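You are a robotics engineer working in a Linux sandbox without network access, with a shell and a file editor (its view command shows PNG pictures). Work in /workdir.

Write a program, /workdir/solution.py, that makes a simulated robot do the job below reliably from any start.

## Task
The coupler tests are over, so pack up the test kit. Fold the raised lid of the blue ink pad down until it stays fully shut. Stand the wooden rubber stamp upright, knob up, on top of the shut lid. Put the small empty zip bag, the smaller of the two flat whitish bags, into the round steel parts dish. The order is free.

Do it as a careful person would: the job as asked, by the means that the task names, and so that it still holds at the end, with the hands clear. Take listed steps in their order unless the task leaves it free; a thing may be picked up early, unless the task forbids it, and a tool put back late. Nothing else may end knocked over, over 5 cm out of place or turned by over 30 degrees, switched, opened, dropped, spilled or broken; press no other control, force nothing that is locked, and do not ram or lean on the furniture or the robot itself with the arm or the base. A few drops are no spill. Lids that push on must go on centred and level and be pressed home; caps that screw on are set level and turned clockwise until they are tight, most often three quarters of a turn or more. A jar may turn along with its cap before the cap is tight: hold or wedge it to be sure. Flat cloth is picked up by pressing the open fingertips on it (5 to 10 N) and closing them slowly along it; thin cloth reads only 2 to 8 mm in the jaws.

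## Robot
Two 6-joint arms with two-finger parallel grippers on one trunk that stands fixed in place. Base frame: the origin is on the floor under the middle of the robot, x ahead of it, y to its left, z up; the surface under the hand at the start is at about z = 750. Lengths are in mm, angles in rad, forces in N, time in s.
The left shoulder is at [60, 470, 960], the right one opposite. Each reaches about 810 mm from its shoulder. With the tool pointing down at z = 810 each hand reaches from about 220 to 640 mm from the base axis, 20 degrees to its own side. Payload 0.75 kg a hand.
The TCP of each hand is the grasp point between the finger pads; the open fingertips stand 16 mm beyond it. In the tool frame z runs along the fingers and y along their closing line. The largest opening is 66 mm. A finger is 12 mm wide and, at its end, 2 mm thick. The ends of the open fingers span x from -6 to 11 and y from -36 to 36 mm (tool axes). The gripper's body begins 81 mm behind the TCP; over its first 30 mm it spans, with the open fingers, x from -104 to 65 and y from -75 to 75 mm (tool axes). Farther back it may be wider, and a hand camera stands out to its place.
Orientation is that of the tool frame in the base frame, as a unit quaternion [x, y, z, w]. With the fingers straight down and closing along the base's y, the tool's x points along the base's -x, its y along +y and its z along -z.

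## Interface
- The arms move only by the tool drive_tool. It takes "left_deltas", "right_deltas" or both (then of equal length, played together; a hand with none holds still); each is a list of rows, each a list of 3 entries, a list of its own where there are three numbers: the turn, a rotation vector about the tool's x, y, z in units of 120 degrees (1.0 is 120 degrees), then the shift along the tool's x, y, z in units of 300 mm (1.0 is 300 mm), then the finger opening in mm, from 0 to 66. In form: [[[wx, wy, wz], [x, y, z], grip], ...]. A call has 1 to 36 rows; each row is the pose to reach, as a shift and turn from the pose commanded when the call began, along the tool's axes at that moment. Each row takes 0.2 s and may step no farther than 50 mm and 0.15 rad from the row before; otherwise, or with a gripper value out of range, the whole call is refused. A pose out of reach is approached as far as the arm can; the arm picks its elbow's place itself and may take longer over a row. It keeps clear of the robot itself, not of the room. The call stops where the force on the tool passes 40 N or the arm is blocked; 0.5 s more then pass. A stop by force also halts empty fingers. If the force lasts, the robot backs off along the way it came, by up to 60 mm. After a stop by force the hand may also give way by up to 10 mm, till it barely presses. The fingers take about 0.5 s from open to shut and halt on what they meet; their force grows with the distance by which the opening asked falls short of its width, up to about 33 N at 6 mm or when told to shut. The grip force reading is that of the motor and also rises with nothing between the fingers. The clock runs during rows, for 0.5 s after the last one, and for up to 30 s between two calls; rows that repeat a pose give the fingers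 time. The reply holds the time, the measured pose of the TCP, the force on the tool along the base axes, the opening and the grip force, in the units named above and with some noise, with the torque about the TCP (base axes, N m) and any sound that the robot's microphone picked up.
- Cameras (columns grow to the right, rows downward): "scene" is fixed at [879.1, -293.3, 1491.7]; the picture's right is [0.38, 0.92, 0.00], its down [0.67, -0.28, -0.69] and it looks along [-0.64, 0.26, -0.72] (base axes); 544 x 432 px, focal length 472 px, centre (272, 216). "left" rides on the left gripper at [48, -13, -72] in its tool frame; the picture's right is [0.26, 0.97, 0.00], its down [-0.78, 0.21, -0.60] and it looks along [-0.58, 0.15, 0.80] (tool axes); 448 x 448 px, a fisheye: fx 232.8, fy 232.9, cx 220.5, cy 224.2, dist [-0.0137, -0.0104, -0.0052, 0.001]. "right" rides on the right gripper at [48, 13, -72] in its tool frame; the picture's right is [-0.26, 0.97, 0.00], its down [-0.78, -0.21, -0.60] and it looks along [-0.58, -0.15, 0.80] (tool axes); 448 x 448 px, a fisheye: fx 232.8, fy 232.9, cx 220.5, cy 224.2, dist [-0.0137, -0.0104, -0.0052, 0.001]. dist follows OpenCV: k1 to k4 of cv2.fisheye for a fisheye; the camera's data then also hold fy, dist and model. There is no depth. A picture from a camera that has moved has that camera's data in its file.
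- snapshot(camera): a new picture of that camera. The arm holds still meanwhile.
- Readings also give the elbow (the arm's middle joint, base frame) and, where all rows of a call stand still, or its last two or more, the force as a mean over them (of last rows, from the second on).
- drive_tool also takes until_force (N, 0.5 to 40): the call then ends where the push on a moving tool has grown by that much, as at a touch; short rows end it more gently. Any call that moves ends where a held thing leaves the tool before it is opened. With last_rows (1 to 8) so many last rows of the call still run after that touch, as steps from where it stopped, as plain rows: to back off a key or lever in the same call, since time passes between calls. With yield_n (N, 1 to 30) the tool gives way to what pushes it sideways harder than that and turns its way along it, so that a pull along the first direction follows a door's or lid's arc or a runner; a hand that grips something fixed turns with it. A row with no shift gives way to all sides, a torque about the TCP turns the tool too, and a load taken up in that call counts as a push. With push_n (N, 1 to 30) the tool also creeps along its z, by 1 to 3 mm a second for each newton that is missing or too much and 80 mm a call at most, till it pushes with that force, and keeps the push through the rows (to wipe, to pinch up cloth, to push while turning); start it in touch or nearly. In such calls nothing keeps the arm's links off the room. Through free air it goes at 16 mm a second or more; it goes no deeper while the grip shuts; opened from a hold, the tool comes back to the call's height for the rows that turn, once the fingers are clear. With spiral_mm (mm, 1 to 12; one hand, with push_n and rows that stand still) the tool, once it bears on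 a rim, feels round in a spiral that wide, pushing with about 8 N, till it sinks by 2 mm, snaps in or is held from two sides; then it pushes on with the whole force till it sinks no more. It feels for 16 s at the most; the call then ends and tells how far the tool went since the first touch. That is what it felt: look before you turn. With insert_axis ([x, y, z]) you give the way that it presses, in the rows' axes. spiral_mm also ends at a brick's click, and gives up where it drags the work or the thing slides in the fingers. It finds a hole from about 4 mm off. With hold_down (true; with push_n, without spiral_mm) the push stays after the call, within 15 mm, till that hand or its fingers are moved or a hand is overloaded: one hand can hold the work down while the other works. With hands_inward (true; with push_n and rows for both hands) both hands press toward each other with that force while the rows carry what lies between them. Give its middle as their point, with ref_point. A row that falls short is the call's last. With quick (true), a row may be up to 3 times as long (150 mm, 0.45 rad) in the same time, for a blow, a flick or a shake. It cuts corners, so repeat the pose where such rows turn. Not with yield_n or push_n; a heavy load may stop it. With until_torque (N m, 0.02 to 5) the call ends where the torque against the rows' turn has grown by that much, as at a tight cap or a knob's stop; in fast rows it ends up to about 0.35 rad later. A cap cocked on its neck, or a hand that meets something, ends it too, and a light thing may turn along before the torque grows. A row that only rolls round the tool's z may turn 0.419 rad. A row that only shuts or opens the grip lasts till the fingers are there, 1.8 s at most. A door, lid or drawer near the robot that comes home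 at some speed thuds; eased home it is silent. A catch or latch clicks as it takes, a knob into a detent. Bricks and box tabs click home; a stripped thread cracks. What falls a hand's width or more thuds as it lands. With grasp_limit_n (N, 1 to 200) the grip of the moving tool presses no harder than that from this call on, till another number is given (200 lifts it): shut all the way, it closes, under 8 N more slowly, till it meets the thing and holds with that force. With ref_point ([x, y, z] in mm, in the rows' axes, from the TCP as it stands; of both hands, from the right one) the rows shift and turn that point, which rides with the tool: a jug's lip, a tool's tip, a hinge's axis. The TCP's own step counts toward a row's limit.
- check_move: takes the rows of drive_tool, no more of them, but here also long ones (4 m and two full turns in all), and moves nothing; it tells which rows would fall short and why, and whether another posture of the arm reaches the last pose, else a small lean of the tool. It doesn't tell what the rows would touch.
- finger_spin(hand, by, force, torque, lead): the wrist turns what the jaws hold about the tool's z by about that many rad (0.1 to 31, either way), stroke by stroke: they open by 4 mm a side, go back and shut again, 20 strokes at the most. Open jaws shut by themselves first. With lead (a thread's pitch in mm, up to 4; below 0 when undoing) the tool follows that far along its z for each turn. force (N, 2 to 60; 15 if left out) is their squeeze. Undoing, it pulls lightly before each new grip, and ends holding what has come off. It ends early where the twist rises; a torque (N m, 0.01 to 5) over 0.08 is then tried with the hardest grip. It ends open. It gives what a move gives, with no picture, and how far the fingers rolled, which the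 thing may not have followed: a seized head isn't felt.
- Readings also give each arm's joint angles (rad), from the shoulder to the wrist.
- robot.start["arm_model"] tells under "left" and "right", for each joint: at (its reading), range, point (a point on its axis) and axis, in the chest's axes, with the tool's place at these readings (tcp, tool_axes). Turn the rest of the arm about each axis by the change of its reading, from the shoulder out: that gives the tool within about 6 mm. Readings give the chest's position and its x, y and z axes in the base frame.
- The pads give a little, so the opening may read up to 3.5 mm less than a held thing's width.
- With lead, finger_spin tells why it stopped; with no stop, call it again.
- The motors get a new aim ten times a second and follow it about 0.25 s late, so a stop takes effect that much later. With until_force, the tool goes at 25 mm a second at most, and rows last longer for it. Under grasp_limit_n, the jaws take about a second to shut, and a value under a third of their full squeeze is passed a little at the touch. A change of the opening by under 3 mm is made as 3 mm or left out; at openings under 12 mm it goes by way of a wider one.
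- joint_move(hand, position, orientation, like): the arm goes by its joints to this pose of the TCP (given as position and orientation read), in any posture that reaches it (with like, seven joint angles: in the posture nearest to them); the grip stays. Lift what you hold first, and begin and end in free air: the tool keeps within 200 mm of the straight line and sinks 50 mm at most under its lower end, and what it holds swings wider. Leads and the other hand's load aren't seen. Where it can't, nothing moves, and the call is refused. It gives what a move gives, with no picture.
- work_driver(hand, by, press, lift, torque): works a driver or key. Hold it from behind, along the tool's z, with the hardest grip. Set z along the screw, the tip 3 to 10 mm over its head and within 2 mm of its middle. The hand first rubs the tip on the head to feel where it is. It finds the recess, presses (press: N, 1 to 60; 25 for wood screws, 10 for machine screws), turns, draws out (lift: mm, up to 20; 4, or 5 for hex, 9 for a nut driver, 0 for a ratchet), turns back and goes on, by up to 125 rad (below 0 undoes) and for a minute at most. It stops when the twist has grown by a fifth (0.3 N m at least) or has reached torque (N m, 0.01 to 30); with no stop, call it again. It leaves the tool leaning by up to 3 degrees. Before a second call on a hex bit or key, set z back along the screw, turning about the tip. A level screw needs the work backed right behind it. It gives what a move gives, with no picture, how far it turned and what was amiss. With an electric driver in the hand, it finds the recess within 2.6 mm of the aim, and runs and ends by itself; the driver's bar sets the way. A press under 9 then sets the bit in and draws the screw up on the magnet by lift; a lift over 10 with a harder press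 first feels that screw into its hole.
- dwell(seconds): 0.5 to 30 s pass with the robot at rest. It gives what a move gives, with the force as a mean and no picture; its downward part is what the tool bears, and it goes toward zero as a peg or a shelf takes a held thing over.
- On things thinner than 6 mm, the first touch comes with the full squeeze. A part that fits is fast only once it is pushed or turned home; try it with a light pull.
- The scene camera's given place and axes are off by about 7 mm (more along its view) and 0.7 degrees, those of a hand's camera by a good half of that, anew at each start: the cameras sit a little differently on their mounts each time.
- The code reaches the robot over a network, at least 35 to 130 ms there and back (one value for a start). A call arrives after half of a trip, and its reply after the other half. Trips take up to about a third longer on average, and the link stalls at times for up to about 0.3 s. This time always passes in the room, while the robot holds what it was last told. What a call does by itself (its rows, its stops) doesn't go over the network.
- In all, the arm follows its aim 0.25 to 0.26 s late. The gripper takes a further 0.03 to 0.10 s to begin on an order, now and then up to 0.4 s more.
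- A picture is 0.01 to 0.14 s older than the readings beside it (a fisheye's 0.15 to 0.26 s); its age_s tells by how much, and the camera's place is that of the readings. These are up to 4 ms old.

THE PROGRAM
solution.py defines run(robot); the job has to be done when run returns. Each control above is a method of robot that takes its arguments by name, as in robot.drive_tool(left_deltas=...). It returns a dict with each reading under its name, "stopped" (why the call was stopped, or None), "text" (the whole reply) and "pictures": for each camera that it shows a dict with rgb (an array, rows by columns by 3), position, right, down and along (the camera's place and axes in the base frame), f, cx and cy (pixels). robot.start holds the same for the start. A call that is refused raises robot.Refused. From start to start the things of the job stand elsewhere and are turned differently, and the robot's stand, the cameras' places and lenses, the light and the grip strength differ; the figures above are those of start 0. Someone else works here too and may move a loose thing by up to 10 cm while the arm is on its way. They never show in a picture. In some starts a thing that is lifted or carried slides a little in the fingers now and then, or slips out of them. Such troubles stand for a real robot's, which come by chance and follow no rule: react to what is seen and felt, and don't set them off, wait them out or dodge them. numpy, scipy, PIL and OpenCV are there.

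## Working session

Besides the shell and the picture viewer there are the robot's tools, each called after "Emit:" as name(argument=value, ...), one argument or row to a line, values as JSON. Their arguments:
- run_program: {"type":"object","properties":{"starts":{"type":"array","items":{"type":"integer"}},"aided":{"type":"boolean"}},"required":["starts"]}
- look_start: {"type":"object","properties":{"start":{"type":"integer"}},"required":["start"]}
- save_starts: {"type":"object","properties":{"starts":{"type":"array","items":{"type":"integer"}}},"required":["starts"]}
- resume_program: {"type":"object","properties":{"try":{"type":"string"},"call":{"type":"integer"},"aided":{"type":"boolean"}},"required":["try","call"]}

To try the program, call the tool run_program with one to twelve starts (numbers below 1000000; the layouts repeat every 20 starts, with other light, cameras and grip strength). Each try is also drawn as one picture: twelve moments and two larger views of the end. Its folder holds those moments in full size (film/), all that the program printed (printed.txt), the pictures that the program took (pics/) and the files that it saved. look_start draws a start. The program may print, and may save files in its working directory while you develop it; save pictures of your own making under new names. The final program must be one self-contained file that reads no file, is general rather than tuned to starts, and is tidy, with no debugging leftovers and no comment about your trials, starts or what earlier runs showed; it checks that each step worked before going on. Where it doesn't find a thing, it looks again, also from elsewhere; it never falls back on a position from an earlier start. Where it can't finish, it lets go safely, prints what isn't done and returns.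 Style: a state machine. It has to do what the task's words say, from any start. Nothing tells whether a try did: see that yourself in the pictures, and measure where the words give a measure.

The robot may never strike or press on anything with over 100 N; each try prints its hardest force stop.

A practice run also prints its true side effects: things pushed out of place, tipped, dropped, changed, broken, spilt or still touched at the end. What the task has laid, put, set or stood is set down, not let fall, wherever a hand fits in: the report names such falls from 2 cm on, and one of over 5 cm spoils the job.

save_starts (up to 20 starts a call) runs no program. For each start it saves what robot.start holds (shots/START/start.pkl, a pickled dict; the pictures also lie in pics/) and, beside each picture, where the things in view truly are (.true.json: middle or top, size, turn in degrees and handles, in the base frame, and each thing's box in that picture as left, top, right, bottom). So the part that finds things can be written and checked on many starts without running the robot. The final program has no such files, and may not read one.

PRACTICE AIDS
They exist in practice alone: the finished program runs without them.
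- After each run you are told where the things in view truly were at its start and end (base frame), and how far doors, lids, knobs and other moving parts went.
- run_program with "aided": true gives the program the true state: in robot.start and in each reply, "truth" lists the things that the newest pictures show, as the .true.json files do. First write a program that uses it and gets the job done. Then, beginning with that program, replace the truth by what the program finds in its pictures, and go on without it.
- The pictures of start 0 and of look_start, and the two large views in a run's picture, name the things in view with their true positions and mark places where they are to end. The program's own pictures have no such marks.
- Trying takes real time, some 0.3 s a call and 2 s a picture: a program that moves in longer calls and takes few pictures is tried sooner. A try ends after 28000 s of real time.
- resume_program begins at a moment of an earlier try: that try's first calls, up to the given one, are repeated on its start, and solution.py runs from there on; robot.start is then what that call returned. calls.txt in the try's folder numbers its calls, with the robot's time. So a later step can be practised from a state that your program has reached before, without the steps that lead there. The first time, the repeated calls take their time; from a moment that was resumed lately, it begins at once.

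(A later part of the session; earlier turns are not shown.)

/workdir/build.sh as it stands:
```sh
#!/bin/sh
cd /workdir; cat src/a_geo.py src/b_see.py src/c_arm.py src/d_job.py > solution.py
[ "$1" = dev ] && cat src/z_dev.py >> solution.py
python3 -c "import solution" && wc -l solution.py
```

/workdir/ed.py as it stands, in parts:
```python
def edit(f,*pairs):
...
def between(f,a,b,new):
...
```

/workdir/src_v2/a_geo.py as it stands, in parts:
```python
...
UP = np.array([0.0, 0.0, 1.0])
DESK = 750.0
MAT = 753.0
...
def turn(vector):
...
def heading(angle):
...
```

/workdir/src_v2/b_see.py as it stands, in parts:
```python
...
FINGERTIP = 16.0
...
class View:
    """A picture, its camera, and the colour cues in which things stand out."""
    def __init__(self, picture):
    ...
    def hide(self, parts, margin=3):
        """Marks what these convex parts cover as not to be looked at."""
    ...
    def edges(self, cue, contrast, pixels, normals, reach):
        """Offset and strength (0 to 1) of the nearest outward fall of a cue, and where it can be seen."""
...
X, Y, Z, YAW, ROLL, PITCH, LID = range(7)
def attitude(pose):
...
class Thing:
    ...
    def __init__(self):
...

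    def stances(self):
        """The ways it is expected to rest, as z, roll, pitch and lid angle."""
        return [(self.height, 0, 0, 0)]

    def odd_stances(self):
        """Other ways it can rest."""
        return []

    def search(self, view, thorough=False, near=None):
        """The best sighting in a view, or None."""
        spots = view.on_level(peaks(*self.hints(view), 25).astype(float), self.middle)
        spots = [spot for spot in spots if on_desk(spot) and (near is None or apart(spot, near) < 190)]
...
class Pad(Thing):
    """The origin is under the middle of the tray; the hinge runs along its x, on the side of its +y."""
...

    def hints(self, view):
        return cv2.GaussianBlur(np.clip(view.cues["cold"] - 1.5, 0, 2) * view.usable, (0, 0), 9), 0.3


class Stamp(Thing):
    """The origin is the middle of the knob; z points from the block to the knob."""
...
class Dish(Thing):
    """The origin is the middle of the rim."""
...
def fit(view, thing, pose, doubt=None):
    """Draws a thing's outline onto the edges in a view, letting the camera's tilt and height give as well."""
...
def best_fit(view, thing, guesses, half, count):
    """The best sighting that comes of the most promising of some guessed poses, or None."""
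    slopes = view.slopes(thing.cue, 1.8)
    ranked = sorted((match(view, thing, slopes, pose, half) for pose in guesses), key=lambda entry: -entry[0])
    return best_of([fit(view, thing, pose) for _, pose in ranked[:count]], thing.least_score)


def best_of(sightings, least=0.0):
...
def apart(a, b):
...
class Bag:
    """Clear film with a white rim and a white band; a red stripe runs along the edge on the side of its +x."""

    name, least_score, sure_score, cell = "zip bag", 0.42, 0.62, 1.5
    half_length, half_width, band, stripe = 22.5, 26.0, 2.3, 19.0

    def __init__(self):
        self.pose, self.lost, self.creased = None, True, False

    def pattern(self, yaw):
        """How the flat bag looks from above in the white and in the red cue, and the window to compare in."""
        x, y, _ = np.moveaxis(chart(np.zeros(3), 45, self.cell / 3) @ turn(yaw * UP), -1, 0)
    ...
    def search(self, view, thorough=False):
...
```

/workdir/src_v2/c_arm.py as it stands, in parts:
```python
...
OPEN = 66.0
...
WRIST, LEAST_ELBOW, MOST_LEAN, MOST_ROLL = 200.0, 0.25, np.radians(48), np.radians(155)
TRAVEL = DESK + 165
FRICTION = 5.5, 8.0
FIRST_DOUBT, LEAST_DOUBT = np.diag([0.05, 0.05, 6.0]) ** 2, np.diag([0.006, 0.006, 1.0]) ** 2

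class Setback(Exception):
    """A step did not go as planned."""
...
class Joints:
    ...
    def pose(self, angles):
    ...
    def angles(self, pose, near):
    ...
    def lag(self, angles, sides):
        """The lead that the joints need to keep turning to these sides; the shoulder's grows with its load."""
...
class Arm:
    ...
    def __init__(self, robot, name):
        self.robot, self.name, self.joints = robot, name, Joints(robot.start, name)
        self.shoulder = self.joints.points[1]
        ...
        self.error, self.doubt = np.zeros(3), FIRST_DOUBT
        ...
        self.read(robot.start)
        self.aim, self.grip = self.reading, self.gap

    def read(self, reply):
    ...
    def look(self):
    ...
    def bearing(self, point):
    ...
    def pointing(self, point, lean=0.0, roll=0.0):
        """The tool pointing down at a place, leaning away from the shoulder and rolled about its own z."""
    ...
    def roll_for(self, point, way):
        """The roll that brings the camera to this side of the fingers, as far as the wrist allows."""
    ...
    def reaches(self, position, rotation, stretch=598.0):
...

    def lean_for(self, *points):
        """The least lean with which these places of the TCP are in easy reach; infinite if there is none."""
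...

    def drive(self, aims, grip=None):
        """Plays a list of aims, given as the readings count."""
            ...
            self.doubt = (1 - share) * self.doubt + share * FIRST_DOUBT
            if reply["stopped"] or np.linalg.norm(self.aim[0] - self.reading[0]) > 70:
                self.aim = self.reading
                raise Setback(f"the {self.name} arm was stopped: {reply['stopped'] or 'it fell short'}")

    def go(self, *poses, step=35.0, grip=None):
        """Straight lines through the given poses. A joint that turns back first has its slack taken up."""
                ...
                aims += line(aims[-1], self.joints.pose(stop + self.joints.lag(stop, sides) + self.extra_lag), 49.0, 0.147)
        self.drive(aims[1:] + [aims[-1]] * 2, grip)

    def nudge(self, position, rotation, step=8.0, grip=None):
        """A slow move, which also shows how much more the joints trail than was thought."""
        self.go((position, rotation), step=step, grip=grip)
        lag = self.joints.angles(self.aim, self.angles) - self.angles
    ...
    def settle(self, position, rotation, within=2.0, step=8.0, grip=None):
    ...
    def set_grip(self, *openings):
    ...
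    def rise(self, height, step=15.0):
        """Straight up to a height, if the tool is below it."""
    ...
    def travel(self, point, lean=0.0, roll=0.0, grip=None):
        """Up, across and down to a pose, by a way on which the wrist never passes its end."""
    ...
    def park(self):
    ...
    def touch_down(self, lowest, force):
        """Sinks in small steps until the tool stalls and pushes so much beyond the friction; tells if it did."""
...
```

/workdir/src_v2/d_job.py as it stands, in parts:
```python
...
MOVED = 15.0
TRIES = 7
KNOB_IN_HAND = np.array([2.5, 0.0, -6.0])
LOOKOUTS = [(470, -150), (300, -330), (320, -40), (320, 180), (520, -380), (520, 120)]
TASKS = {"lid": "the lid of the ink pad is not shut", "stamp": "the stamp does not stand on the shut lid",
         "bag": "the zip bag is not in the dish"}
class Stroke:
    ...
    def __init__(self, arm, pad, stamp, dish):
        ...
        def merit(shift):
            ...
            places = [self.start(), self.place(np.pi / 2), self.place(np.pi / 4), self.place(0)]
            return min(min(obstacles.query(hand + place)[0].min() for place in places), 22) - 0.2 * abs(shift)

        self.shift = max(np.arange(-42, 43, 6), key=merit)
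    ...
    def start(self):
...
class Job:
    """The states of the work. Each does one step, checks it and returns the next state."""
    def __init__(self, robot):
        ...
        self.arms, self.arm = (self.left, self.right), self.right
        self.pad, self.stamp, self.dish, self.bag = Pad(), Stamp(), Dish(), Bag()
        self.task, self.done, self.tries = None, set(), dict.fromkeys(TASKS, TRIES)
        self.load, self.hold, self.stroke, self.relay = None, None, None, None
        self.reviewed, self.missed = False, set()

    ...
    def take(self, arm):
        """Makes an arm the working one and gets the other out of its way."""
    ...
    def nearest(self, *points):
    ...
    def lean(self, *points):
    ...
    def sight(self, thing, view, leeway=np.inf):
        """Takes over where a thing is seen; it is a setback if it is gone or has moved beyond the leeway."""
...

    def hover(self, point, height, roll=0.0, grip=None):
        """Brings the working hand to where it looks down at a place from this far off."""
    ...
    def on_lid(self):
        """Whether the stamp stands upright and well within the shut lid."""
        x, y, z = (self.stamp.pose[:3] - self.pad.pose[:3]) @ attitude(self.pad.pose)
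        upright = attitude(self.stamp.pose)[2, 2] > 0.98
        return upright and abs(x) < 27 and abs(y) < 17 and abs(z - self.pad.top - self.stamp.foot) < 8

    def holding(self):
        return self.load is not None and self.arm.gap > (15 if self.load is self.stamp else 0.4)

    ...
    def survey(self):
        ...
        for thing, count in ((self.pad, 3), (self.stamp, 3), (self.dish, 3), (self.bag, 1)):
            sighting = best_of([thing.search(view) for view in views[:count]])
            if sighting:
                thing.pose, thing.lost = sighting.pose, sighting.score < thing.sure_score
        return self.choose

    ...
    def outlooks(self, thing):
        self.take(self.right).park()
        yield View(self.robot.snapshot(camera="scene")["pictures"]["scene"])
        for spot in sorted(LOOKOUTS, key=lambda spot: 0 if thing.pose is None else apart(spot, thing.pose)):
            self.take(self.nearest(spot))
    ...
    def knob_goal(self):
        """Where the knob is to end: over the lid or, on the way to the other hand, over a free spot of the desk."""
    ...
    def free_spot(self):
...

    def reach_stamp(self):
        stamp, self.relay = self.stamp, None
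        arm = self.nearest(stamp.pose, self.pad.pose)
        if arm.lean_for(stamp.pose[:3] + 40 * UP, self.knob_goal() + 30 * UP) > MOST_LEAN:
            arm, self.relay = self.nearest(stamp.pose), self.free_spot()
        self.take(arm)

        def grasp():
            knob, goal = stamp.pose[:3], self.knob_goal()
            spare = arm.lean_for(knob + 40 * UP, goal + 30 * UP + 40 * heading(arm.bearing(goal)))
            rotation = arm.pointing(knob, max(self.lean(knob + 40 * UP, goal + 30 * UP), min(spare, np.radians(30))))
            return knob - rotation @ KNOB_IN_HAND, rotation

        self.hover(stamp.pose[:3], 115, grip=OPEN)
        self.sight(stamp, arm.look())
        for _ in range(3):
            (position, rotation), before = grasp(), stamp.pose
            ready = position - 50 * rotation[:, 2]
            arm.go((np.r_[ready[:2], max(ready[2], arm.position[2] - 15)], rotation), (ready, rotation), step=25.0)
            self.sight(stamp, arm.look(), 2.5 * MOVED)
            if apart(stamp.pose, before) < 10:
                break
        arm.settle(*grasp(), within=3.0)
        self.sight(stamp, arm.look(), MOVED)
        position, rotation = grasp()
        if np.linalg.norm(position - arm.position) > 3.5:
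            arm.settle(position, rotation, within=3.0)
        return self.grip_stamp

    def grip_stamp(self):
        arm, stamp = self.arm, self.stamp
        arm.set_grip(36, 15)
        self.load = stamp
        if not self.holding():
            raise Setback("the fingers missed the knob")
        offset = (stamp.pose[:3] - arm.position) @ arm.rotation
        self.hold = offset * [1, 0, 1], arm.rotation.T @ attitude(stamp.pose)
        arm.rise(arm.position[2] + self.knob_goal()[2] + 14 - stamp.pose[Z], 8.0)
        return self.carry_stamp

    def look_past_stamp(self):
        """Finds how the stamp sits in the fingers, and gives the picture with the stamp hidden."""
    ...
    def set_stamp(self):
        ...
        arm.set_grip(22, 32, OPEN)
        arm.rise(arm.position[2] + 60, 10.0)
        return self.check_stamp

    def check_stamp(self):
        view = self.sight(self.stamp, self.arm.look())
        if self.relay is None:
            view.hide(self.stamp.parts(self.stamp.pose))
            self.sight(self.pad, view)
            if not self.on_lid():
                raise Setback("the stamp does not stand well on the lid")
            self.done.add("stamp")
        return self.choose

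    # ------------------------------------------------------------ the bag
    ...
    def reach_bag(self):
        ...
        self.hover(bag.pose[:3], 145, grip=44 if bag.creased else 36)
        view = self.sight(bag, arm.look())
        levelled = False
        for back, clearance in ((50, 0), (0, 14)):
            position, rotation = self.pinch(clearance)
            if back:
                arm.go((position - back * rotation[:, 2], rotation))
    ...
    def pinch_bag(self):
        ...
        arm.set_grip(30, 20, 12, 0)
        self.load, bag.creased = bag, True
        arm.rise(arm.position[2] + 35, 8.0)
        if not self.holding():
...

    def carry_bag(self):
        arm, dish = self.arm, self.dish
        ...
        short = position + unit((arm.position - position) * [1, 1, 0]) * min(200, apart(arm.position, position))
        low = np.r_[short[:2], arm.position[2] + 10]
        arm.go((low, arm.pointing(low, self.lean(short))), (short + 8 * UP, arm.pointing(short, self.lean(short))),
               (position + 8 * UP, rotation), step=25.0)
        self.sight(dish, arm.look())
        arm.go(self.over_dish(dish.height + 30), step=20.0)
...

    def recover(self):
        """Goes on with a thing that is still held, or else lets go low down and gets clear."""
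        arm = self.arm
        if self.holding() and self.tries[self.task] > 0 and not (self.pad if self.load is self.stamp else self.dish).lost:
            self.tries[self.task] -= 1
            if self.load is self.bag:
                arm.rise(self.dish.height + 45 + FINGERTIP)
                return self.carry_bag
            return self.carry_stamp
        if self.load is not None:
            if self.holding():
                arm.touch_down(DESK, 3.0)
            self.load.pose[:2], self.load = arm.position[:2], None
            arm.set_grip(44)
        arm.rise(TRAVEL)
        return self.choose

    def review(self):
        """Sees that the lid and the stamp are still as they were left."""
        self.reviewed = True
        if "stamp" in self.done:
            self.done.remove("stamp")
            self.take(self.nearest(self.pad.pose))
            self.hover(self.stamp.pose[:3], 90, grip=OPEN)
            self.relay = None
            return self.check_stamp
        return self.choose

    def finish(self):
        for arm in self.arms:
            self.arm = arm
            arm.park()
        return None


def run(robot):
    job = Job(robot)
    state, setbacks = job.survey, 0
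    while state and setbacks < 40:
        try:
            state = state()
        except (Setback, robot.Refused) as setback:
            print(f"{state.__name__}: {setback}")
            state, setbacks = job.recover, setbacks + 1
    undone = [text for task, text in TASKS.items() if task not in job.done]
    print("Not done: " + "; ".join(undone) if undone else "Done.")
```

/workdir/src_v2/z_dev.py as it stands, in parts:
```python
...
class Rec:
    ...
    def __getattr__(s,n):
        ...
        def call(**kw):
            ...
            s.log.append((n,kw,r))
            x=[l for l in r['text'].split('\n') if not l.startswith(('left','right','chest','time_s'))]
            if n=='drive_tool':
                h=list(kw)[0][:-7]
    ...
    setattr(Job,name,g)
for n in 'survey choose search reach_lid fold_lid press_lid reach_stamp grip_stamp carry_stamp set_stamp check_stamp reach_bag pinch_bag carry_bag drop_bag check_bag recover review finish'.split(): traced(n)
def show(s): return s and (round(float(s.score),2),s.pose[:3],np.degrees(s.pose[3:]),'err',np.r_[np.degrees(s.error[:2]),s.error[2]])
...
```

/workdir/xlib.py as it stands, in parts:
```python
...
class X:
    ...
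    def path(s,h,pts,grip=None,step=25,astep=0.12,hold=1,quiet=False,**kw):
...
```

View /workdir/runs/014_start28/film.png

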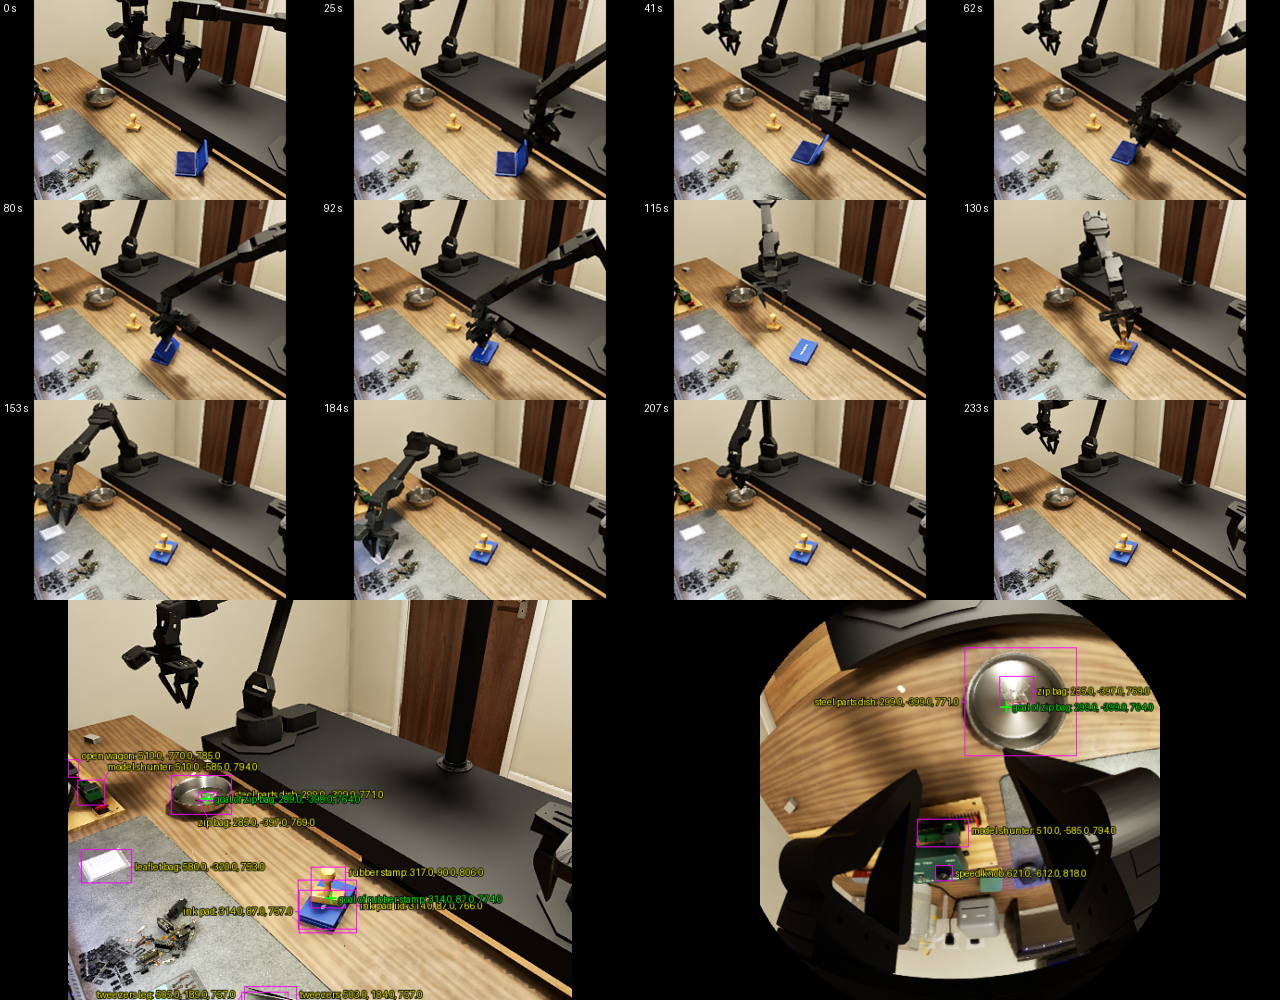

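```bash
cd /workdir && cat > /tmp/e1.py <<'E'
import sys; sys.path.insert(0,'/workdir')
from ed import *
edit('c_arm.py',
'TRAVEL = DESK + 165\n','TRAVEL = DESK + 165\nBODY_FRONT = 200.0\n',
'''        self.aim, self.grip = self.reading, self.gap
''','''        self.aim, self.grip, self.adrift = self.reading, self.gap, False
''',
'''            if reply["stopped"] or np.linalg.norm(self.aim[0] - self.reading[0]) > 70:
                self.aim = self.reading
                raise Setback(f"the {self.name} arm was stopped: {reply['stopped'] or 'it fell short'}")
''','''            if reply["stopped"] or "out of reach" in reply["text"] or np.linalg.norm(self.aim[0] - self.reading[0]) > 70:
                self.sides, self.adrift = np.zeros(6), True
                self.guess_aim()
                raise Setback(f"the {self.name} arm was stopped: {reply['stopped'] or 'it fell short'}")

    def guess_aim(self):
        """Works out from the readings where the motors are aiming, which a stop leaves unknown."""
        self.extra_lag = np.zeros(6)
        self.aim = self.joints.pose(self.angles + self.joints.lag(self.angles, self.sides))
''',
'''        self.drive(aims[1:] + [aims[-1]] * 2, grip)
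''','''        self.drive(aims[1:] + [aims[-1]] * 2, grip)
        if self.adrift and np.linalg.norm(self.reading[0] - way[0][0]) > 25:
            self.adrift = False
            self.guess_aim()
''',
'''    def lean_for(self, *points):''','''    def can_take(self, position, rotation):
        """Whether the joints can bring the tool to a pose."""
        near = np.array([self.bearing(position), 0.2, 1.6, 0.0, 1.2, 0.0])
        near[5] = Rotation.from_matrix(self.pointing(position).T @ rotation).as_euler("XYZ")[2]
        miss = self.joints.pose(self.joints.angles((position, rotation), near))[0] - position
        return self.reaches(position, rotation, 585.0) and np.linalg.norm(miss) < 1

    def lean_for(self, *points):''')

edit('b_see.py',
'''    def odd_stances(self):
        """Other ways it can rest."""
        return []
''','''    def odd_stances(self):
        """Other ways it can rest."""
        return []

    def can_rest(self, pose):
        return True
''',
'''    return best_of([fit(view, thing, pose) for _, pose in ranked[:count]], thing.least_score)
''','''    poses = [pose for _, pose in ranked if thing.can_rest(pose)]
    return best_of([fit(view, thing, pose) for pose in poses[:count]], thing.least_score)
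''',
'''    def hints(self, view):
        return cv2.GaussianBlur(np.clip(view.cues["cold"]''','''    def carries(self, point, margin=0.0):
        """Whether a point is over the shut lid, by so much within its edges."""
        return self.shut and all(np.abs((point[:3] - self.pose[:3]) @ attitude(self.pose))[:2] < np.array([55, 35]) - margin)

    def hints(self, view):
        return cv2.GaussianBlur(np.clip(view.cues["cold"]''')
between('b_see.py','''    def stances(self):
        return [(self.height, 0, 0, 0)] if self.pose is None''','''    def hints(self, view):
        yellow''','''    def __init__(self, pad=None):
        super().__init__()
        self.pad, self.upset = pad, False

    @property
    def axis(self):
        return attitude(self.pose)[:, 2]

    def stances(self):
        upright = [(self.height + rise, 0, 0, 0) for rise in [0] + [self.pad.top] * self.pad.shut]
        return upright + self.odd_stances() * self.upset

    def odd_stances(self):
        on_side = [(DESK + self.knob, roll, 0, 0) for roll in np.radians([90, -90])]
        return on_side + [(DESK + self.knob, 0, pitch, 0) for pitch in np.radians([108, -108])]

    def can_rest(self, pose):
        return self.pad.carries(pose) == (pose[Z] > self.height + self.pad.top / 2)

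''')

edit('d_job.py',
'''            return min(min(obstacles.query(hand + place)[0].min() for place in places), 22) - 0.2 * abs(shift)
''','''            room = min(min(obstacles.query(hand + place)[0].min(), place[0] - BODY_FRONT) for place in places)
            return min(room, 22) - 0.2 * abs(shift)
''',
'''        self.pad, self.stamp, self.dish, self.bag = Pad(), Stamp(), Dish(), Bag()
''','''        self.pad, self.dish, self.bag = Pad(), Dish(), Bag()
        self.stamp = Stamp(self.pad)
''',
'''        self.load, self.hold, self.stroke, self.relay = None, None, None, None
''','''        self.load = self.hold = self.pickup = self.stroke = self.relay = self.slant = None
''',
'''        x, y, z = (self.stamp.pose[:3] - self.pad.pose[:3]) @ attitude(self.pad.pose)
        upright = attitude(self.stamp.pose)[2, 2] > 0.98
        return upright and abs(x) < 27 and abs(y) < 17 and abs(z - self.pad.top - self.stamp.foot) < 8
''','''        stamp = self.stamp
        return stamp.axis[2] > 0.98 and stamp.can_rest(stamp.pose) and self.pad.carries(stamp.pose, np.array([28, 18]))
''',
'''(15 if self.load is self.stamp else 0.4)''','''(16.5 if self.load is self.stamp else 0.4)''')

between('d_job.py','    def reach_stamp(self):','    def look_past_stamp(self):','''    def reach_stamp(self):
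        stamp, self.relay, self.slant = self.stamp, None, None
        arm = self.nearest(stamp.pose, self.pad.pose)
        if arm.lean_for(stamp.pose[:3] + 40 * UP, self.knob_goal() + 30 * UP) > MOST_LEAN:
            arm, self.relay = self.nearest(stamp.pose), self.free_spot()
        self.take(arm)
        self.hover(stamp.pose[:3], 115, grip=OPEN)
        self.sight(stamp, arm.look())
        if self.on_lid():
            self.relay = None
            return self.check_stamp
        return self.approach_knob if stamp.axis[2] > 0.7 else self.reach_fallen_stamp

    def reach_fallen_stamp(self):
        """Picks the hand and the slant with which a lying stamp can be taken by its knob."""
        stamp, self.relay = self.stamp, self.free_spot()
        for self.slant in np.radians([30, 22, 15]):
            for arm in sorted(self.arms, key=lambda arm: apart(arm.shoulder, stamp.pose)):
                position, rotation = self.grasp(arm)
                if arm.can_take(position, rotation) and arm.can_take(position + 90 * UP, rotation):
                    self.take(arm)
                    self.hover(stamp.pose[:3], 130, arm.roll_for(position, -stamp.axis), OPEN)
                    self.sight(stamp, arm.look())
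                    return self.approach_knob
        raise Setback("the fallen stamp is out of reach")

    def grasp(self, arm):
        """The tool's pose that has the knob between the fingers; they slant toward the block of a lying stamp."""
        knob, goal = self.stamp.pose[:3], self.knob_goal()
        if self.slant is not None:
            rotation = arm.pointing(knob, 0, arm.roll_for(knob, -self.stamp.axis)) @ turn([0, self.slant, 0])
            return knob - rotation @ FALLEN_KNOB_IN_HAND, rotation
        spare = arm.lean_for(knob + 40 * UP, goal + 30 * UP + 40 * heading(arm.bearing(goal)))
        rotation = arm.pointing(knob, max(self.lean(knob + 40 * UP, goal + 30 * UP), min(spare, np.radians(30))))
        return knob - rotation @ KNOB_IN_HAND, rotation

    def approach_knob(self):
        arm, stamp = self.arm, self.stamp
        for _ in range(3):
            (position, rotation), before = self.grasp(arm), stamp.pose
            ready = position - 50 * rotation[:, 2]
            arm.go((np.r_[ready[:2], max(ready[2], arm.position[2] - 15)], rotation), (ready, rotation), step=25.0)
            self.sight(stamp, arm.look(), 2.5 * MOVED)
            if apart(stamp.pose, before) < 10:
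                break
        arm.settle(*self.grasp(arm), within=3.0)
        self.sight(stamp, arm.look(), MOVED)
        position, rotation = self.grasp(arm)
        if np.linalg.norm(position - arm.position) > 3.5:
            arm.settle(position, rotation, within=3.0)
        return self.grip_stamp

    def grip_stamp(self):
        arm, stamp = self.arm, self.stamp
        arm.set_grip(36, 15)
        self.load, self.pickup = stamp, (arm.position, arm.rotation)
        if not self.holding():
            raise Setback("the fingers missed the knob")
        offset = (stamp.pose[:3] - arm.position) @ arm.rotation
        self.hold = offset * [1, 0, 1], arm.rotation.T @ attitude(stamp.pose)
        arm.rise(arm.position[2] + stamp.height + self.pad.top + 14 - stamp.pose[Z], 8.0)
        return self.carry_stamp if self.slant is None else self.right_stamp

    def right_stamp(self):
        """Swings a stamp that was lying upright; the wrist goes to the side, away from the robot's body."""
        arm = self.arm
        place = np.r_[self.relay, TRAVEL - 30]
        roll = np.copysign(np.radians(60), arm.shoulder[1])
        arm.travel(place, self.lean(place), roll)
        arm.go((place, arm.pointing(place, 0, roll) @ turn([0, self.slant - np.pi / 2, 0])))
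        self.look_past_stamp()
        return self.carry_stamp

''')
edit('d_job.py',
'KNOB_IN_HAND = np.array([2.5, 0.0, -6.0])\n','KNOB_IN_HAND, FALLEN_KNOB_IN_HAND = np.array([2.5, 0.0, -6.0]), np.array([4.0, 0.0, 7.0])\n',
'''        arm.rise(arm.position[2] + 60, 10.0)
        return self.check_stamp

    def check_stamp(self):
        view = self.sight(self.stamp, self.arm.look())
        if self.relay is None:
            view.hide(self.stamp.parts(self.stamp.pose))
            self.sight(self.pad, view)
            if not self.on_lid():
                raise Setback("the stamp does not stand well on the lid")
            self.done.add("stamp")
        return self.choose
''','''        arm.rise(arm.position[2] + 60, 10.0)
        return self.check_stamp if self.relay is None else self.choose

    def check_stamp(self):
        view = self.sight(self.stamp, self.arm.look())
        view.hide(self.stamp.parts(self.stamp.pose))
        self.sight(self.pad, view)
        if not self.on_lid():
            raise Setback("the stamp does not stand well on the lid")
        self.done.add("stamp")
        return self.choose
''',
'''        self.load, bag.creased = bag, True
''','''        self.load, self.pickup, bag.creased = bag, (arm.position, arm.rotation), True
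''',
'''        view = self.sight(bag, arm.look())
        levelled = False
''','''        view = self.sight(bag, arm.look())
        if apart(bag.pose, self.dish.pose) < 50:
            return self.check_bag
        levelled = False
''',
'''        low = np.r_[short[:2], arm.position[2] + 10]
        arm.go((low, arm.pointing(low, self.lean(short))), (short + 8 * UP, arm.pointing(short, self.lean(short))),
               (position + 8 * UP, rotation), step=25.0)
''','''        height = self.top_along(arm.position, position) + 25 + FINGERTIP
        arm.rise(height)
        way = [np.r_[place[:2], max(z, height)]
               for place, z in ((short, arm.position[2] + 10), (short, short[2] + 8), (position, position[2] + 8))]
        arm.go(*[(place, arm.pointing(place, self.lean(place + 20 * UP))) for place in way[:2]], (way[2], rotation), step=25.0)
''',
'''    def carry_bag(self):''','''    def top_along(self, start, end):
        """The height of the stamp or the pad, if the hand would pass close to them."""
        way = cKDTree(np.linspace(start[:2], end[:2], 30))
        parts = [part for thing in (self.stamp, self.pad) if thing.pose is not None for part in thing.parts(thing.pose)]
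        return max([part[:, 2].max() for part in parts if way.query(part[:, :2])[0].min() < 70], default=DESK - 50)

    def carry_bag(self):''')
between('d_job.py','    def recover(self):','    def review(self):','''    def recover(self):
        """Goes on with a thing that is still held, or else takes note of where it was left and gets clear."""
        arm, load = self.arm, self.load
        self.stamp.upset |= self.task == "stamp"
        if self.holding():
            goal = self.pad if load is self.stamp else self.dish
            if goal.lost:
                self.adopt(goal, goal.search(self.scene()))
            if goal.lost or self.tries[self.task] <= 0:
                return self.put_back
            self.tries[self.task] -= 1
            if load is self.bag:
                arm.rise(arm.position[2] + 25)
                return self.carry_bag
            return self.carry_stamp if self.slant is None else self.right_stamp
        if load is self.stamp:
            load.pose = np.r_[arm.position[:2], load.height, load.pose[YAW], 0, 0, 0]
        elif load is self.bag:
            load.pose = np.r_[arm.position[:2], MAT, 0, 0, 0, 0]
        if load is not None:
            self.load = None
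            arm.set_grip(44)
        arm.rise(TRAVEL)
        return self.choose

    def put_back(self):
        """Sets the held thing down where it was taken from."""
        arm, (position, rotation) = self.arm, self.pickup
        height = max(arm.position[2], position[2] + 35)
        arm.rise(height)
        arm.go((np.r_[position[:2], height], rotation), (position + 12 * UP, rotation), step=22.0)
        arm.touch_down(position[2] - 10, 3.0)
        arm.set_grip(22, 32, 44)
        return self.recover

''')
edit('d_job.py',
'''        self.take(self.right).park()
        yield View(self.robot.snapshot(camera="scene")["pictures"]["scene"])
''','''        self.take(self.right).park()
        yield self.scene()
''',
'''    def hover(self, point''','''    def scene(self):
        return View(self.robot.snapshot(camera="scene")["pictures"]["scene"])

    def adopt(self, thing, sighting):
        """Takes over a sighting from afar; the thing counts as found only if it is a clear one."""
        if sighting:
            thing.pose, thing.lost = sighting.pose, sighting.score < thing.sure_score

    def hover(self, point''',
'''            sighting = best_of([thing.search(view) for view in views[:count]])
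            if sighting:
                thing.pose, thing.lost = sighting.pose, sighting.score < thing.sure_score
''','''            self.adopt(thing, best_of([thing.search(view) for view in views[:count]]))
''',
'''        arm.set_grip(22, 32, 44)
        return self.recover
''','''        return self.let_go

    def let_go(self):
        self.arm.set_grip(22, 32, 44)
        return self.recover
''',
'''        return self.load is not None and self.arm.gap > (16.5 if self.load is self.stamp else 0.4)''',
'''        return self.load is not None and self.arm.gap > self.arm.grip + (1.5 if self.load is self.stamp else 0.4)''')
between('d_job.py','def run(robot):',None,'''def run(robot):
    job = Job(robot)
    state, setbacks = job.survey, 0
    while state and setbacks < MOST_SETBACKS:
        try:
            state = state()
        except (Setback, robot.Refused) as setback:
            print(f"{state.__name__}: {setback}")
            state, setbacks = job.let_go if state == job.put_back else job.recover, setbacks + 1
    undone = [text for task, text in TASKS.items() if task not in job.done]
    print("Not done: " + "; ".join(undone) if undone else "Done.")
''')
edit('d_job.py','TRIES = 7\n','TRIES, MOST_SETBACKS = 7, 40\n')
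edit('z_dev.py',"reach_stamp grip_stamp","reach_stamp reach_fallen_stamp approach_knob right_stamp put_back let_go grip_stamp",
"x=[l for l in r['text'].split('\\n') if not l.startswith(('left','right','chest','time_s'))]",
"x=[l for l in r['text'].split('\\n') if not l.startswith(('left_','right_','chest','time_s','left joints','right joints'))]")
E
python3 /tmp/e1.py && ./build.sh dev
```

```text
1476 solution.py
```

```bash
cd /workdir && cat > /tmp/e2.py <<'E'
import sys; sys.path.insert(0,'/workdir')
from ed import *
between('d_job.py','    def recover(self):','    def review(self):','''    def recover(self):
        """Goes on with a thing that is still held, as long as its goal can be found."""
        self.stamp.upset |= self.task == "stamp"
        if not self.holding():
            return self.get_clear
        goal = self.pad if self.load is self.stamp else self.dish
        if goal.lost:
            self.adopt(goal, goal.search(self.scene()))
        if goal.lost or self.tries[self.task] <= 0:
            return self.put_back
        self.tries[self.task] -= 1
        if self.load is self.bag:
            self.arm.rise(self.dish.height + 45 + FINGERTIP)
            return self.carry_bag
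        return self.carry_stamp if self.slant is None else self.right_stamp

    def put_back(self):
        """Sets the held thing down where it was taken from."""
        arm, (position, rotation) = self.arm, self.pickup
        height = max(arm.position[2], position[2] + 35)
        arm.rise(height)
        arm.go((np.r_[position[:2], height], rotation), (position + 12 * UP, rotation), step=22.0)
        arm.touch_down(position[2] - 10, 3.0)
        return self.get_clear

    def get_clear(self):
        """Opens the fingers if they had a load, which is then looked for below them, and rises."""
        arm, load, self.load = self.arm, self.load, None
        if load is not None:
            load.pose = np.r_[arm.position[:2], load.height, load.pose[YAW], 0, 0, 0]
            arm.set_grip(22, 32, 44)
        arm.rise(TRAVEL)
        return self.choose

''')
edit('d_job.py','job.let_go if','job.get_clear if',
'''self.arm.gap > self.arm.grip + (1.5 if self.load is self.stamp else 0.4)''','''self.arm.gap > (16.5 if self.load is self.stamp else 0.4)''')
edit('b_see.py','''    name, least_score, sure_score, cell = "zip bag", 0.42, 0.62, 1.5''','''    name, height, least_score, sure_score, cell = "zip bag", MAT, 0.42, 0.62, 1.5''')
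edit('z_dev.py','let_go','get_clear')
E
python3 /tmp/e2.py && ./build.sh dev
```

```text
1472 solution.py
```

Emit:
run_program(
  starts=[28,29,30,31],
  aided=true,
)

```text
start 28: the program ran to its end; ended at 218 s after 120 calls; force stops 0; side effects: ink pad was pushed out of place; picture: runs/016_start28/film.png
truly, at the start (base frame, mm): ink pad lid middle [258.0, 222.0, 790.0], turned to 110.5 degrees (shut 0.0, open 178.0); rubber stamp middle [309.0, -108.0, 788.0], turned -66.0 degrees; ink pad middle [295.0, 181.0, 757.0], turned 42.0 degrees; zip bag middle [613.0, -152.0, 754.0], its own corners [[586.0, -129.0, 753.0], [594.0, -181.0, 754.0], [639.0, -174.0, 754.0], [632.0, -123.0, 753.0]], 100% lying open; dish top [299.0, -399.0, 764.0], turned 73.0 degrees; tweezers middle [503.0, 184.0, 757.0], turned -58.0 degrees; black height gauge middle [529.0, -89.0, 763.0], turned -154.0 degrees; tweezers leg middle [505.0, 189.0, 757.0], turned to -0.0 degrees (shut 0.0, open 5.0); scratched height gauge middle [545.0, -31.0, 759.0], turned 180.0 degrees; studded height gauge middle [566.0, -66.0, 759.0], turned -82.0 degrees; sprue offcut middle [313.0, -395.0, 765.0], turned 108.0 degrees; whisker coupler middle [565.0, -9.0, 760.0], turned 95.0 degrees; steel parts dish middle [299.0, -399.0, 771.0], turned 73.0 degrees; sprue offcut middle [285.0, -405.0, 765.0], turned 93.0 degrees; grey height gauge middle [586.0, -24.0, 760.0], turned -53.0 degrees; coupler box middle [583.0, 4.0, 754.0], turned -132.0 degrees
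truly, at the end (base frame, mm): ink pad lid middle [299.0, 102.0, 766.0], turned to -0.0 degrees (shut 0.0, open 178.0); rubber stamp middle [298.0, 103.0, 806.0], turned -55.0 degrees; ink pad middle [299.0, 102.0, 757.0], turned 22.0 degrees; zip bag middle [292.0, -398.0, 770.0], its own corners [[283.0, -378.0, 764.0], [271.0, -419.0, 774.0], [309.0, -415.0, 764.0], [312.0, -378.0, 775.0]], 62% lying open; dish top [299.0, -399.0, 764.0], turned 73.0 degrees; steel parts dish middle [299.0, -399.0, 771.0], turned 73.0 degrees; model shunter middle [510.0, -585.0, 794.0], turned -90.0 degrees; speed knob middle [621.0, -612.0, 818.0], turned to 0.0 degrees (shut 0.0, open 270.0); cross screwdriver middle [620.0, 360.0, 765.0], turned -4.0 degrees; leaflet bag middle [580.0, -320.0, 753.0], its own corners [[540.0, -279.0, 753.0], [536.0, -356.0, 753.0], [619.0, -362.0, 753.0], [624.0, -284.0, 753.0]], 100% lying open; tweezers middle [503.0, 184.0, 757.0], turned -58.0 degrees; tweezers leg middle [505.0, 189.0, 757.0], turned to -0.0 degrees (shut 0.0, open 5.0); open wagon middle [510.0, -770.0, 785.0], turned -90.0 degrees; art brush middle [630.0, 430.0, 755.0], turned 7.0 degrees
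truly, parts that move: ink pad lid turns from 0 (shut) to 178 (open) degrees: 110.5 at the start, -0 to 112.4 on the way, -0 at the end; tweezers leg turns from 0 (shut) to 5 (open) degrees: -0 at the start, -0 to -0 on the way, -0 at the end; keyboard forward arrow key slides from 0 (shut) to 4 (open) mm: -0 at the start, -0 to -0 on the way, -0 at the end; open wagon axle turns from 0 (shut) to 360 (open) degrees: -0 at the start, -0 to -0 on the way, -0 at the end; direction slider slides from 0 (shut) to 18 (open) mm: 18 at the start, 18 to 18 on the way, 18 at the end; model shunter axle turns from 0 (shut) to 360 (open) degrees: 0 at the start, 0 to 0 on the way, 0 at the end; speed knob turns from 0 (shut) to 270 (open) degrees: 0 at the start, 0 to 0 on the way, 0 at the end
reach_lid: the ink pad is not in sight
reach_lid: the ink pad has moved
Done.

start 29: the program ran to its end; ended at 238 s after 134 calls; force stops 0; side effects: none; picture: runs/016_start29/film.png
truly, at the start (base frame, mm): ink pad lid middle [257.0, -166.0, 790.0], turned to 110.5 degrees (shut 0.0, open 178.0); rubber stamp middle [334.0, -5.0, 788.0], turned -75.0 degrees; ink pad middle [247.0, -112.0, 757.0], turned -170.0 degrees; zip bag middle [613.0, -202.0, 754.0], its own corners [[586.0, -179.0, 753.0], [594.0, -231.0, 754.0], [639.0, -224.0, 754.0], [632.0, -172.0, 753.0]], 100% lying open; dish top [271.0, -295.0, 764.0], turned -87.0 degrees; model shunter middle [510.0, -635.0, 794.0], turned -90.0 degrees; sprue offcut middle [259.0, -304.0, 765.0], turned -52.0 degrees; sprue offcut middle [283.0, -284.0, 765.0], turned -67.0 degrees; steel parts dish middle [271.0, -295.0, 771.0], turned -87.0 degrees; leaflet bag middle [580.0, -370.0, 753.0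], its own corners [[541.0, -328.0, 753.0], [536.0, -406.0, 753.0], [619.0, -412.0, 753.0], [624.0, -334.0, 753.0]], 100% lying open; speed knob middle [621.0, -662.0, 818.0], turned to 0.0 degrees (shut 0.0, open 270.0); tweezers middle [503.0, 134.0, 757.0], turned -58.0 degrees; tweezers leg middle [505.0, 139.0, 757.0], turned to -0.0 degrees (shut 0.0, open 5.0); scratched height gauge middle [545.0, -81.0, 759.0], turned 180.0 degrees; black height gauge middle [529.0, -138.0, 763.0], turned -154.0 degrees; keyboard forward arrow key middle [716.0, -387.0, 773.0], slid to -0.0 (shut 0.0, open 4.0)
truly, at the end (base frame, mm): ink pad lid middle [249.0, -109.0, 766.0], turned to -0.0 degrees (shut 0.0, open 178.0); rubber stamp middle [247.0, -109.0, 806.0], turned -72.0 degrees; ink pad middle [249.0, -109.0, 757.0], turned -170.0 degrees; zip bag middle [617.0, -200.0, 756.0], its own corners [[590.0, -182.0, 754.0], [601.0, -229.0, 756.0], [642.0, -221.0, 754.0], [634.0, -172.0, 753.0]], 97% lying open; dish top [271.0, -295.0, 764.0], turned -87.0 degrees; sprue offcut middle [259.0, -304.0, 765.0], turned -52.0 degrees; steel parts dish middle [271.0, -295.0, 771.0], turned -87.0 degrees; sprue offcut middle [283.0, -284.0, 765.0], turned -67.0 degrees; model shunter middle [510.0, -635.0, 794.0], turned -90.0 degrees; leaflet bag middle [580.0, -370.0, 753.0], its own corners [[541.0, -328.0, 753.0], [536.0, -406.0, 753.0], [619.0, -412.0, 753.0], [624.0, -334.0, 753.0]], 100% lying open; test card middle [300.0, 800.0, 750.0], turned -84.0 degrees; speed knob middle [621.0, -662.0, 818.0], turned to 0.0 degrees (shut 0.0, open 270.0); cross screwdriver middle [620.0, 310.0, 765.0], turned -4.0 degrees
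truly, parts that move: ink pad lid turns from 0 (shut) to 178 (open) degrees: 110.5 at the start, -0 to 110.5 on the way, -0 at the end; speed knob turns from 0 (shut) to 270 (open) degrees: 0 at the start, 0 to 0 on the way, 0 at the end; tweezers leg turns from 0 (shut) to 5 (open) degrees: -0 at the start, -0 to -0 on the way, -0 at the end; keyboard forward arrow key slides from 0 (shut) to 4 (open) mm: -0 at the start, -0 to -0 on the way, -0 at the end; keyboard down arrow key slides from 0 (shut) to 4 (open) mm: -0 at the start, -0 to -0 on the way, -0 at the end; keyboard back arrow key slides from 0 (shut) to 4 (open) mm: -0 at the start, -0 to -0 on the way, -0 at the end; keyboard second alt key slides from 0 (shut) to 4 (open) mm: -0 at the start, -0 to -0 on the way, -0 at the end; keyboard space key slides from 0 (shut) to 4 (open) mm: -0 at the start, -0 to -0 on the way, -0 at the end
pinch_bag: the right arm was stopped: stopped in row 2 (right hand): the held thing left the tool; the commanded pose is now the measured one
reach_bag: the zip bag is not in sight
reach_bag: the zip bag is not in sight
reach_bag: the zip bag is not in sight
reach_bag: the zip bag is not in sight
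reach_bag: the zip bag is not in sight
reach_bag: the zip bag is not in sight
Not done: the zip bag is not in the dish

start 30: the program ran to its end; ended at 201 s after 115 calls; force stops 0; side effects: none; picture: runs/016_start30/film.png
truly, at the start (base frame, mm): ink pad lid middle [385.0, 66.0, 790.0], turned to 110.5 degrees (shut 0.0, open 178.0); rubber stamp middle [403.0, -176.0, 788.0], turned 167.0 degrees; ink pad middle [350.0, 109.0, 757.0], turned -141.0 degrees; zip bag middle [613.0, -202.0, 754.0], its own corners [[586.0, -179.0, 753.0], [594.0, -231.0, 754.0], [639.0, -224.0, 754.0], [632.0, -173.0, 753.0]], 100% lying open; dish top [299.0, -397.0, 764.0], turned 24.0 degrees; sprue offcut middle [285.0, -390.0, 765.0], turned 44.0 degrees; black height gauge middle [529.0, -139.0, 763.0], turned -154.0 degrees; steel parts dish middle [299.0, -397.0, 771.0], turned 24.0 degrees; sprue offcut middle [311.0, -405.0, 765.0], turned 59.0 degrees; studded height gauge middle [566.0, -116.0, 759.0], turned -82.0 degrees; scratched height gauge middle [545.0, -81.0, 759.0], turned 180.0 degrees; tweezers middle [503.0, 134.0, 757.0], turned -58.0 degrees; tweezers leg middle [505.0, 139.0, 757.0], turned to -0.0 degrees (shut 0.0, open 5.0); grey height gauge middle [586.0, -74.0, 760.0], turned -53.0 degrees; leaflet bag middle [580.0, -370.0, 753.0], its own corners [[540.0, -329.0, 753.0], [536.0, -406.0, 753.0], [619.0, -412.0, 753.0], [624.0, -334.0, 753.0]], 100% lying open; brown height gauge middle [620.0, -71.0, 761.0], turned 0.0 degrees
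truly, at the end (base frame, mm): ink pad lid middle [353.0, 108.0, 766.0], turned to -0.0 degrees (shut 0.0, open 178.0); rubber stamp middle [355.0, 107.0, 806.0], turned -173.0 degrees; ink pad middle [352.0, 108.0, 757.0], turned -141.0 degrees; zip bag middle [284.0, -400.0, 770.0], its own corners [[274.0, -379.0, 764.0], [260.0, -420.0, 771.0], [304.0, -418.0, 766.0], [302.0, -380.0, 775.0]], 65% lying open; dish top [299.0, -397.0, 764.0], turned 24.0 degrees; steel parts dish middle [299.0, -397.0, 771.0], turned 24.0 degrees; small screwdriver middle [540.0, 455.0, 754.0], turned 28.0 degrees; model shunter middle [510.0, -635.0, 794.0], turned -90.0 degrees; leaflet bag middle [580.0, -370.0, 753.0], its own corners [[540.0, -329.0, 753.0], [536.0, -406.0, 753.0], [619.0, -412.0, 753.0], [624.0, -334.0, 753.0]], 100% lying open; test card middle [300.0, 800.0, 750.0], turned -84.0 degrees; speed knob middle [621.0, -662.0, 818.0], turned to 0.0 degrees (shut 0.0, open 270.0); cross screwdriver middle [620.0, 310.0, 765.0], turned -4.0 degrees; art brush middle [630.0, 380.0, 755.0], turned 7.0 degrees
truly, parts that move: ink pad lid turns from 0 (shut) to 178 (open) degrees: 110.5 at the start, -0 to 110.5 on the way, -0 at the end; tweezers leg turns from 0 (shut) to 5 (open) degrees: -0 at the start, -0 to -0 on the way, -0 at the end; speed knob turns from 0 (shut) to 270 (open) degrees: 0 at the start, 0 to 0 on the way, 0 at the end; keyboard space key slides from 0 (shut) to 4 (open) mm: -0 at the start, -0 to -0 on the way, -0 at the end; keyboard forward arrow key slides from 0 (shut) to 4 (open) mm: -0 at the start, -0 to -0 on the way, -0 at the end; model shunter axle turns from 0 (shut) to 360 (open) degrees: 0 at the start, 0 to 0 on the way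, 0 at the end
Done.

start 31: the program ran to its end; ended at 201 s after 115 calls; force stops 0; side effects: none; picture: runs/016_start31/film.png
truly, at the start (base frame, mm): ink pad lid middle [338.0, 148.0, 790.0], turned to 110.5 degrees (shut 0.0, open 178.0); rubber stamp middle [327.0, -197.0, 788.0], turned -109.0 degrees; ink pad middle [344.0, 93.0, 757.0], turned 6.0 degrees; zip bag middle [663.0, -252.0, 754.0], its own corners [[636.0, -229.0, 753.0], [644.0, -281.0, 754.0], [689.0, -274.0, 754.0], [682.0, -223.0, 753.0]], 100% lying open; dish top [345.0, -467.0, 764.0], turned 136.0 degrees; tweezers middle [553.0, 84.0, 757.0], turned -58.0 degrees; tweezers leg middle [555.0, 89.0, 757.0], turned to -0.0 degrees (shut 0.0, open 5.0); steel parts dish middle [345.0, -467.0, 771.0], turned 136.0 degrees; black height gauge middle [579.0, -189.0, 763.0], turned -154.0 degrees; scratched height gauge middle [595.0, -131.0, 759.0], turned 180.0 degrees; studded height gauge middle [616.0, -166.0, 759.0], turned -82.0 degrees; grey height gauge middle [636.0, -124.0, 760.0], turned -53.0 degrees
truly, at the end (base frame, mm): ink pad lid middle [346.0, 91.0, 766.0], turned to -0.0 degrees (shut 0.0, open 178.0); rubber stamp middle [346.0, 94.0, 806.0], turned -92.0 degrees; ink pad middle [346.0, 91.0, 757.0], turned 6.0 degrees; zip bag middle [335.0, -465.0, 768.0], its own corners [[328.0, -438.0, 764.0], [310.0, -482.0, 764.0], [353.0, -485.0, 766.0], [360.0, -454.0, 767.0]], 72% lying open; dish top [345.0, -467.0, 764.0], turned 136.0 degrees; steel parts dish middle [345.0, -467.0, 771.0], turned 136.0 degrees; test card middle [350.0, 750.0, 750.0], turned -84.0 degrees; small screwdriver middle [590.0, 405.0, 754.0], turned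 28.0 degrees; model shunter middle [560.0, -685.0, 794.0], turned -90.0 degrees; leaflet bag middle [630.0, -420.0, 753.0], its own corners [[590.0, -379.0, 753.0], [586.0, -456.0, 753.0], [669.0, -462.0, 753.0], [674.0, -384.0, 753.0]], 100% lying open
truly, parts that move: ink pad lid turns from 0 (shut) to 178 (open) degrees: 110.5 at the start, -0 to 110.5 on the way, -0 at the end; tweezers leg turns from 0 (shut) to 5 (open) degrees: -0 at the start, -0 to -0 on the way, -0 at the end; keyboard space key slides from 0 (shut) to 4 (open) mm: -0 at the start, -0 to -0 on the way, -0 at the end; keyboard forward arrow key slides from 0 (shut) to 4 (open) mm: -0 at the start, -0 to -0 on the way, -0 at the end; keyboard down arrow key slides from 0 (shut) to 4 (open) mm: -0 at the start, -0 to -0 on the way, -0 at the end
Done.
```

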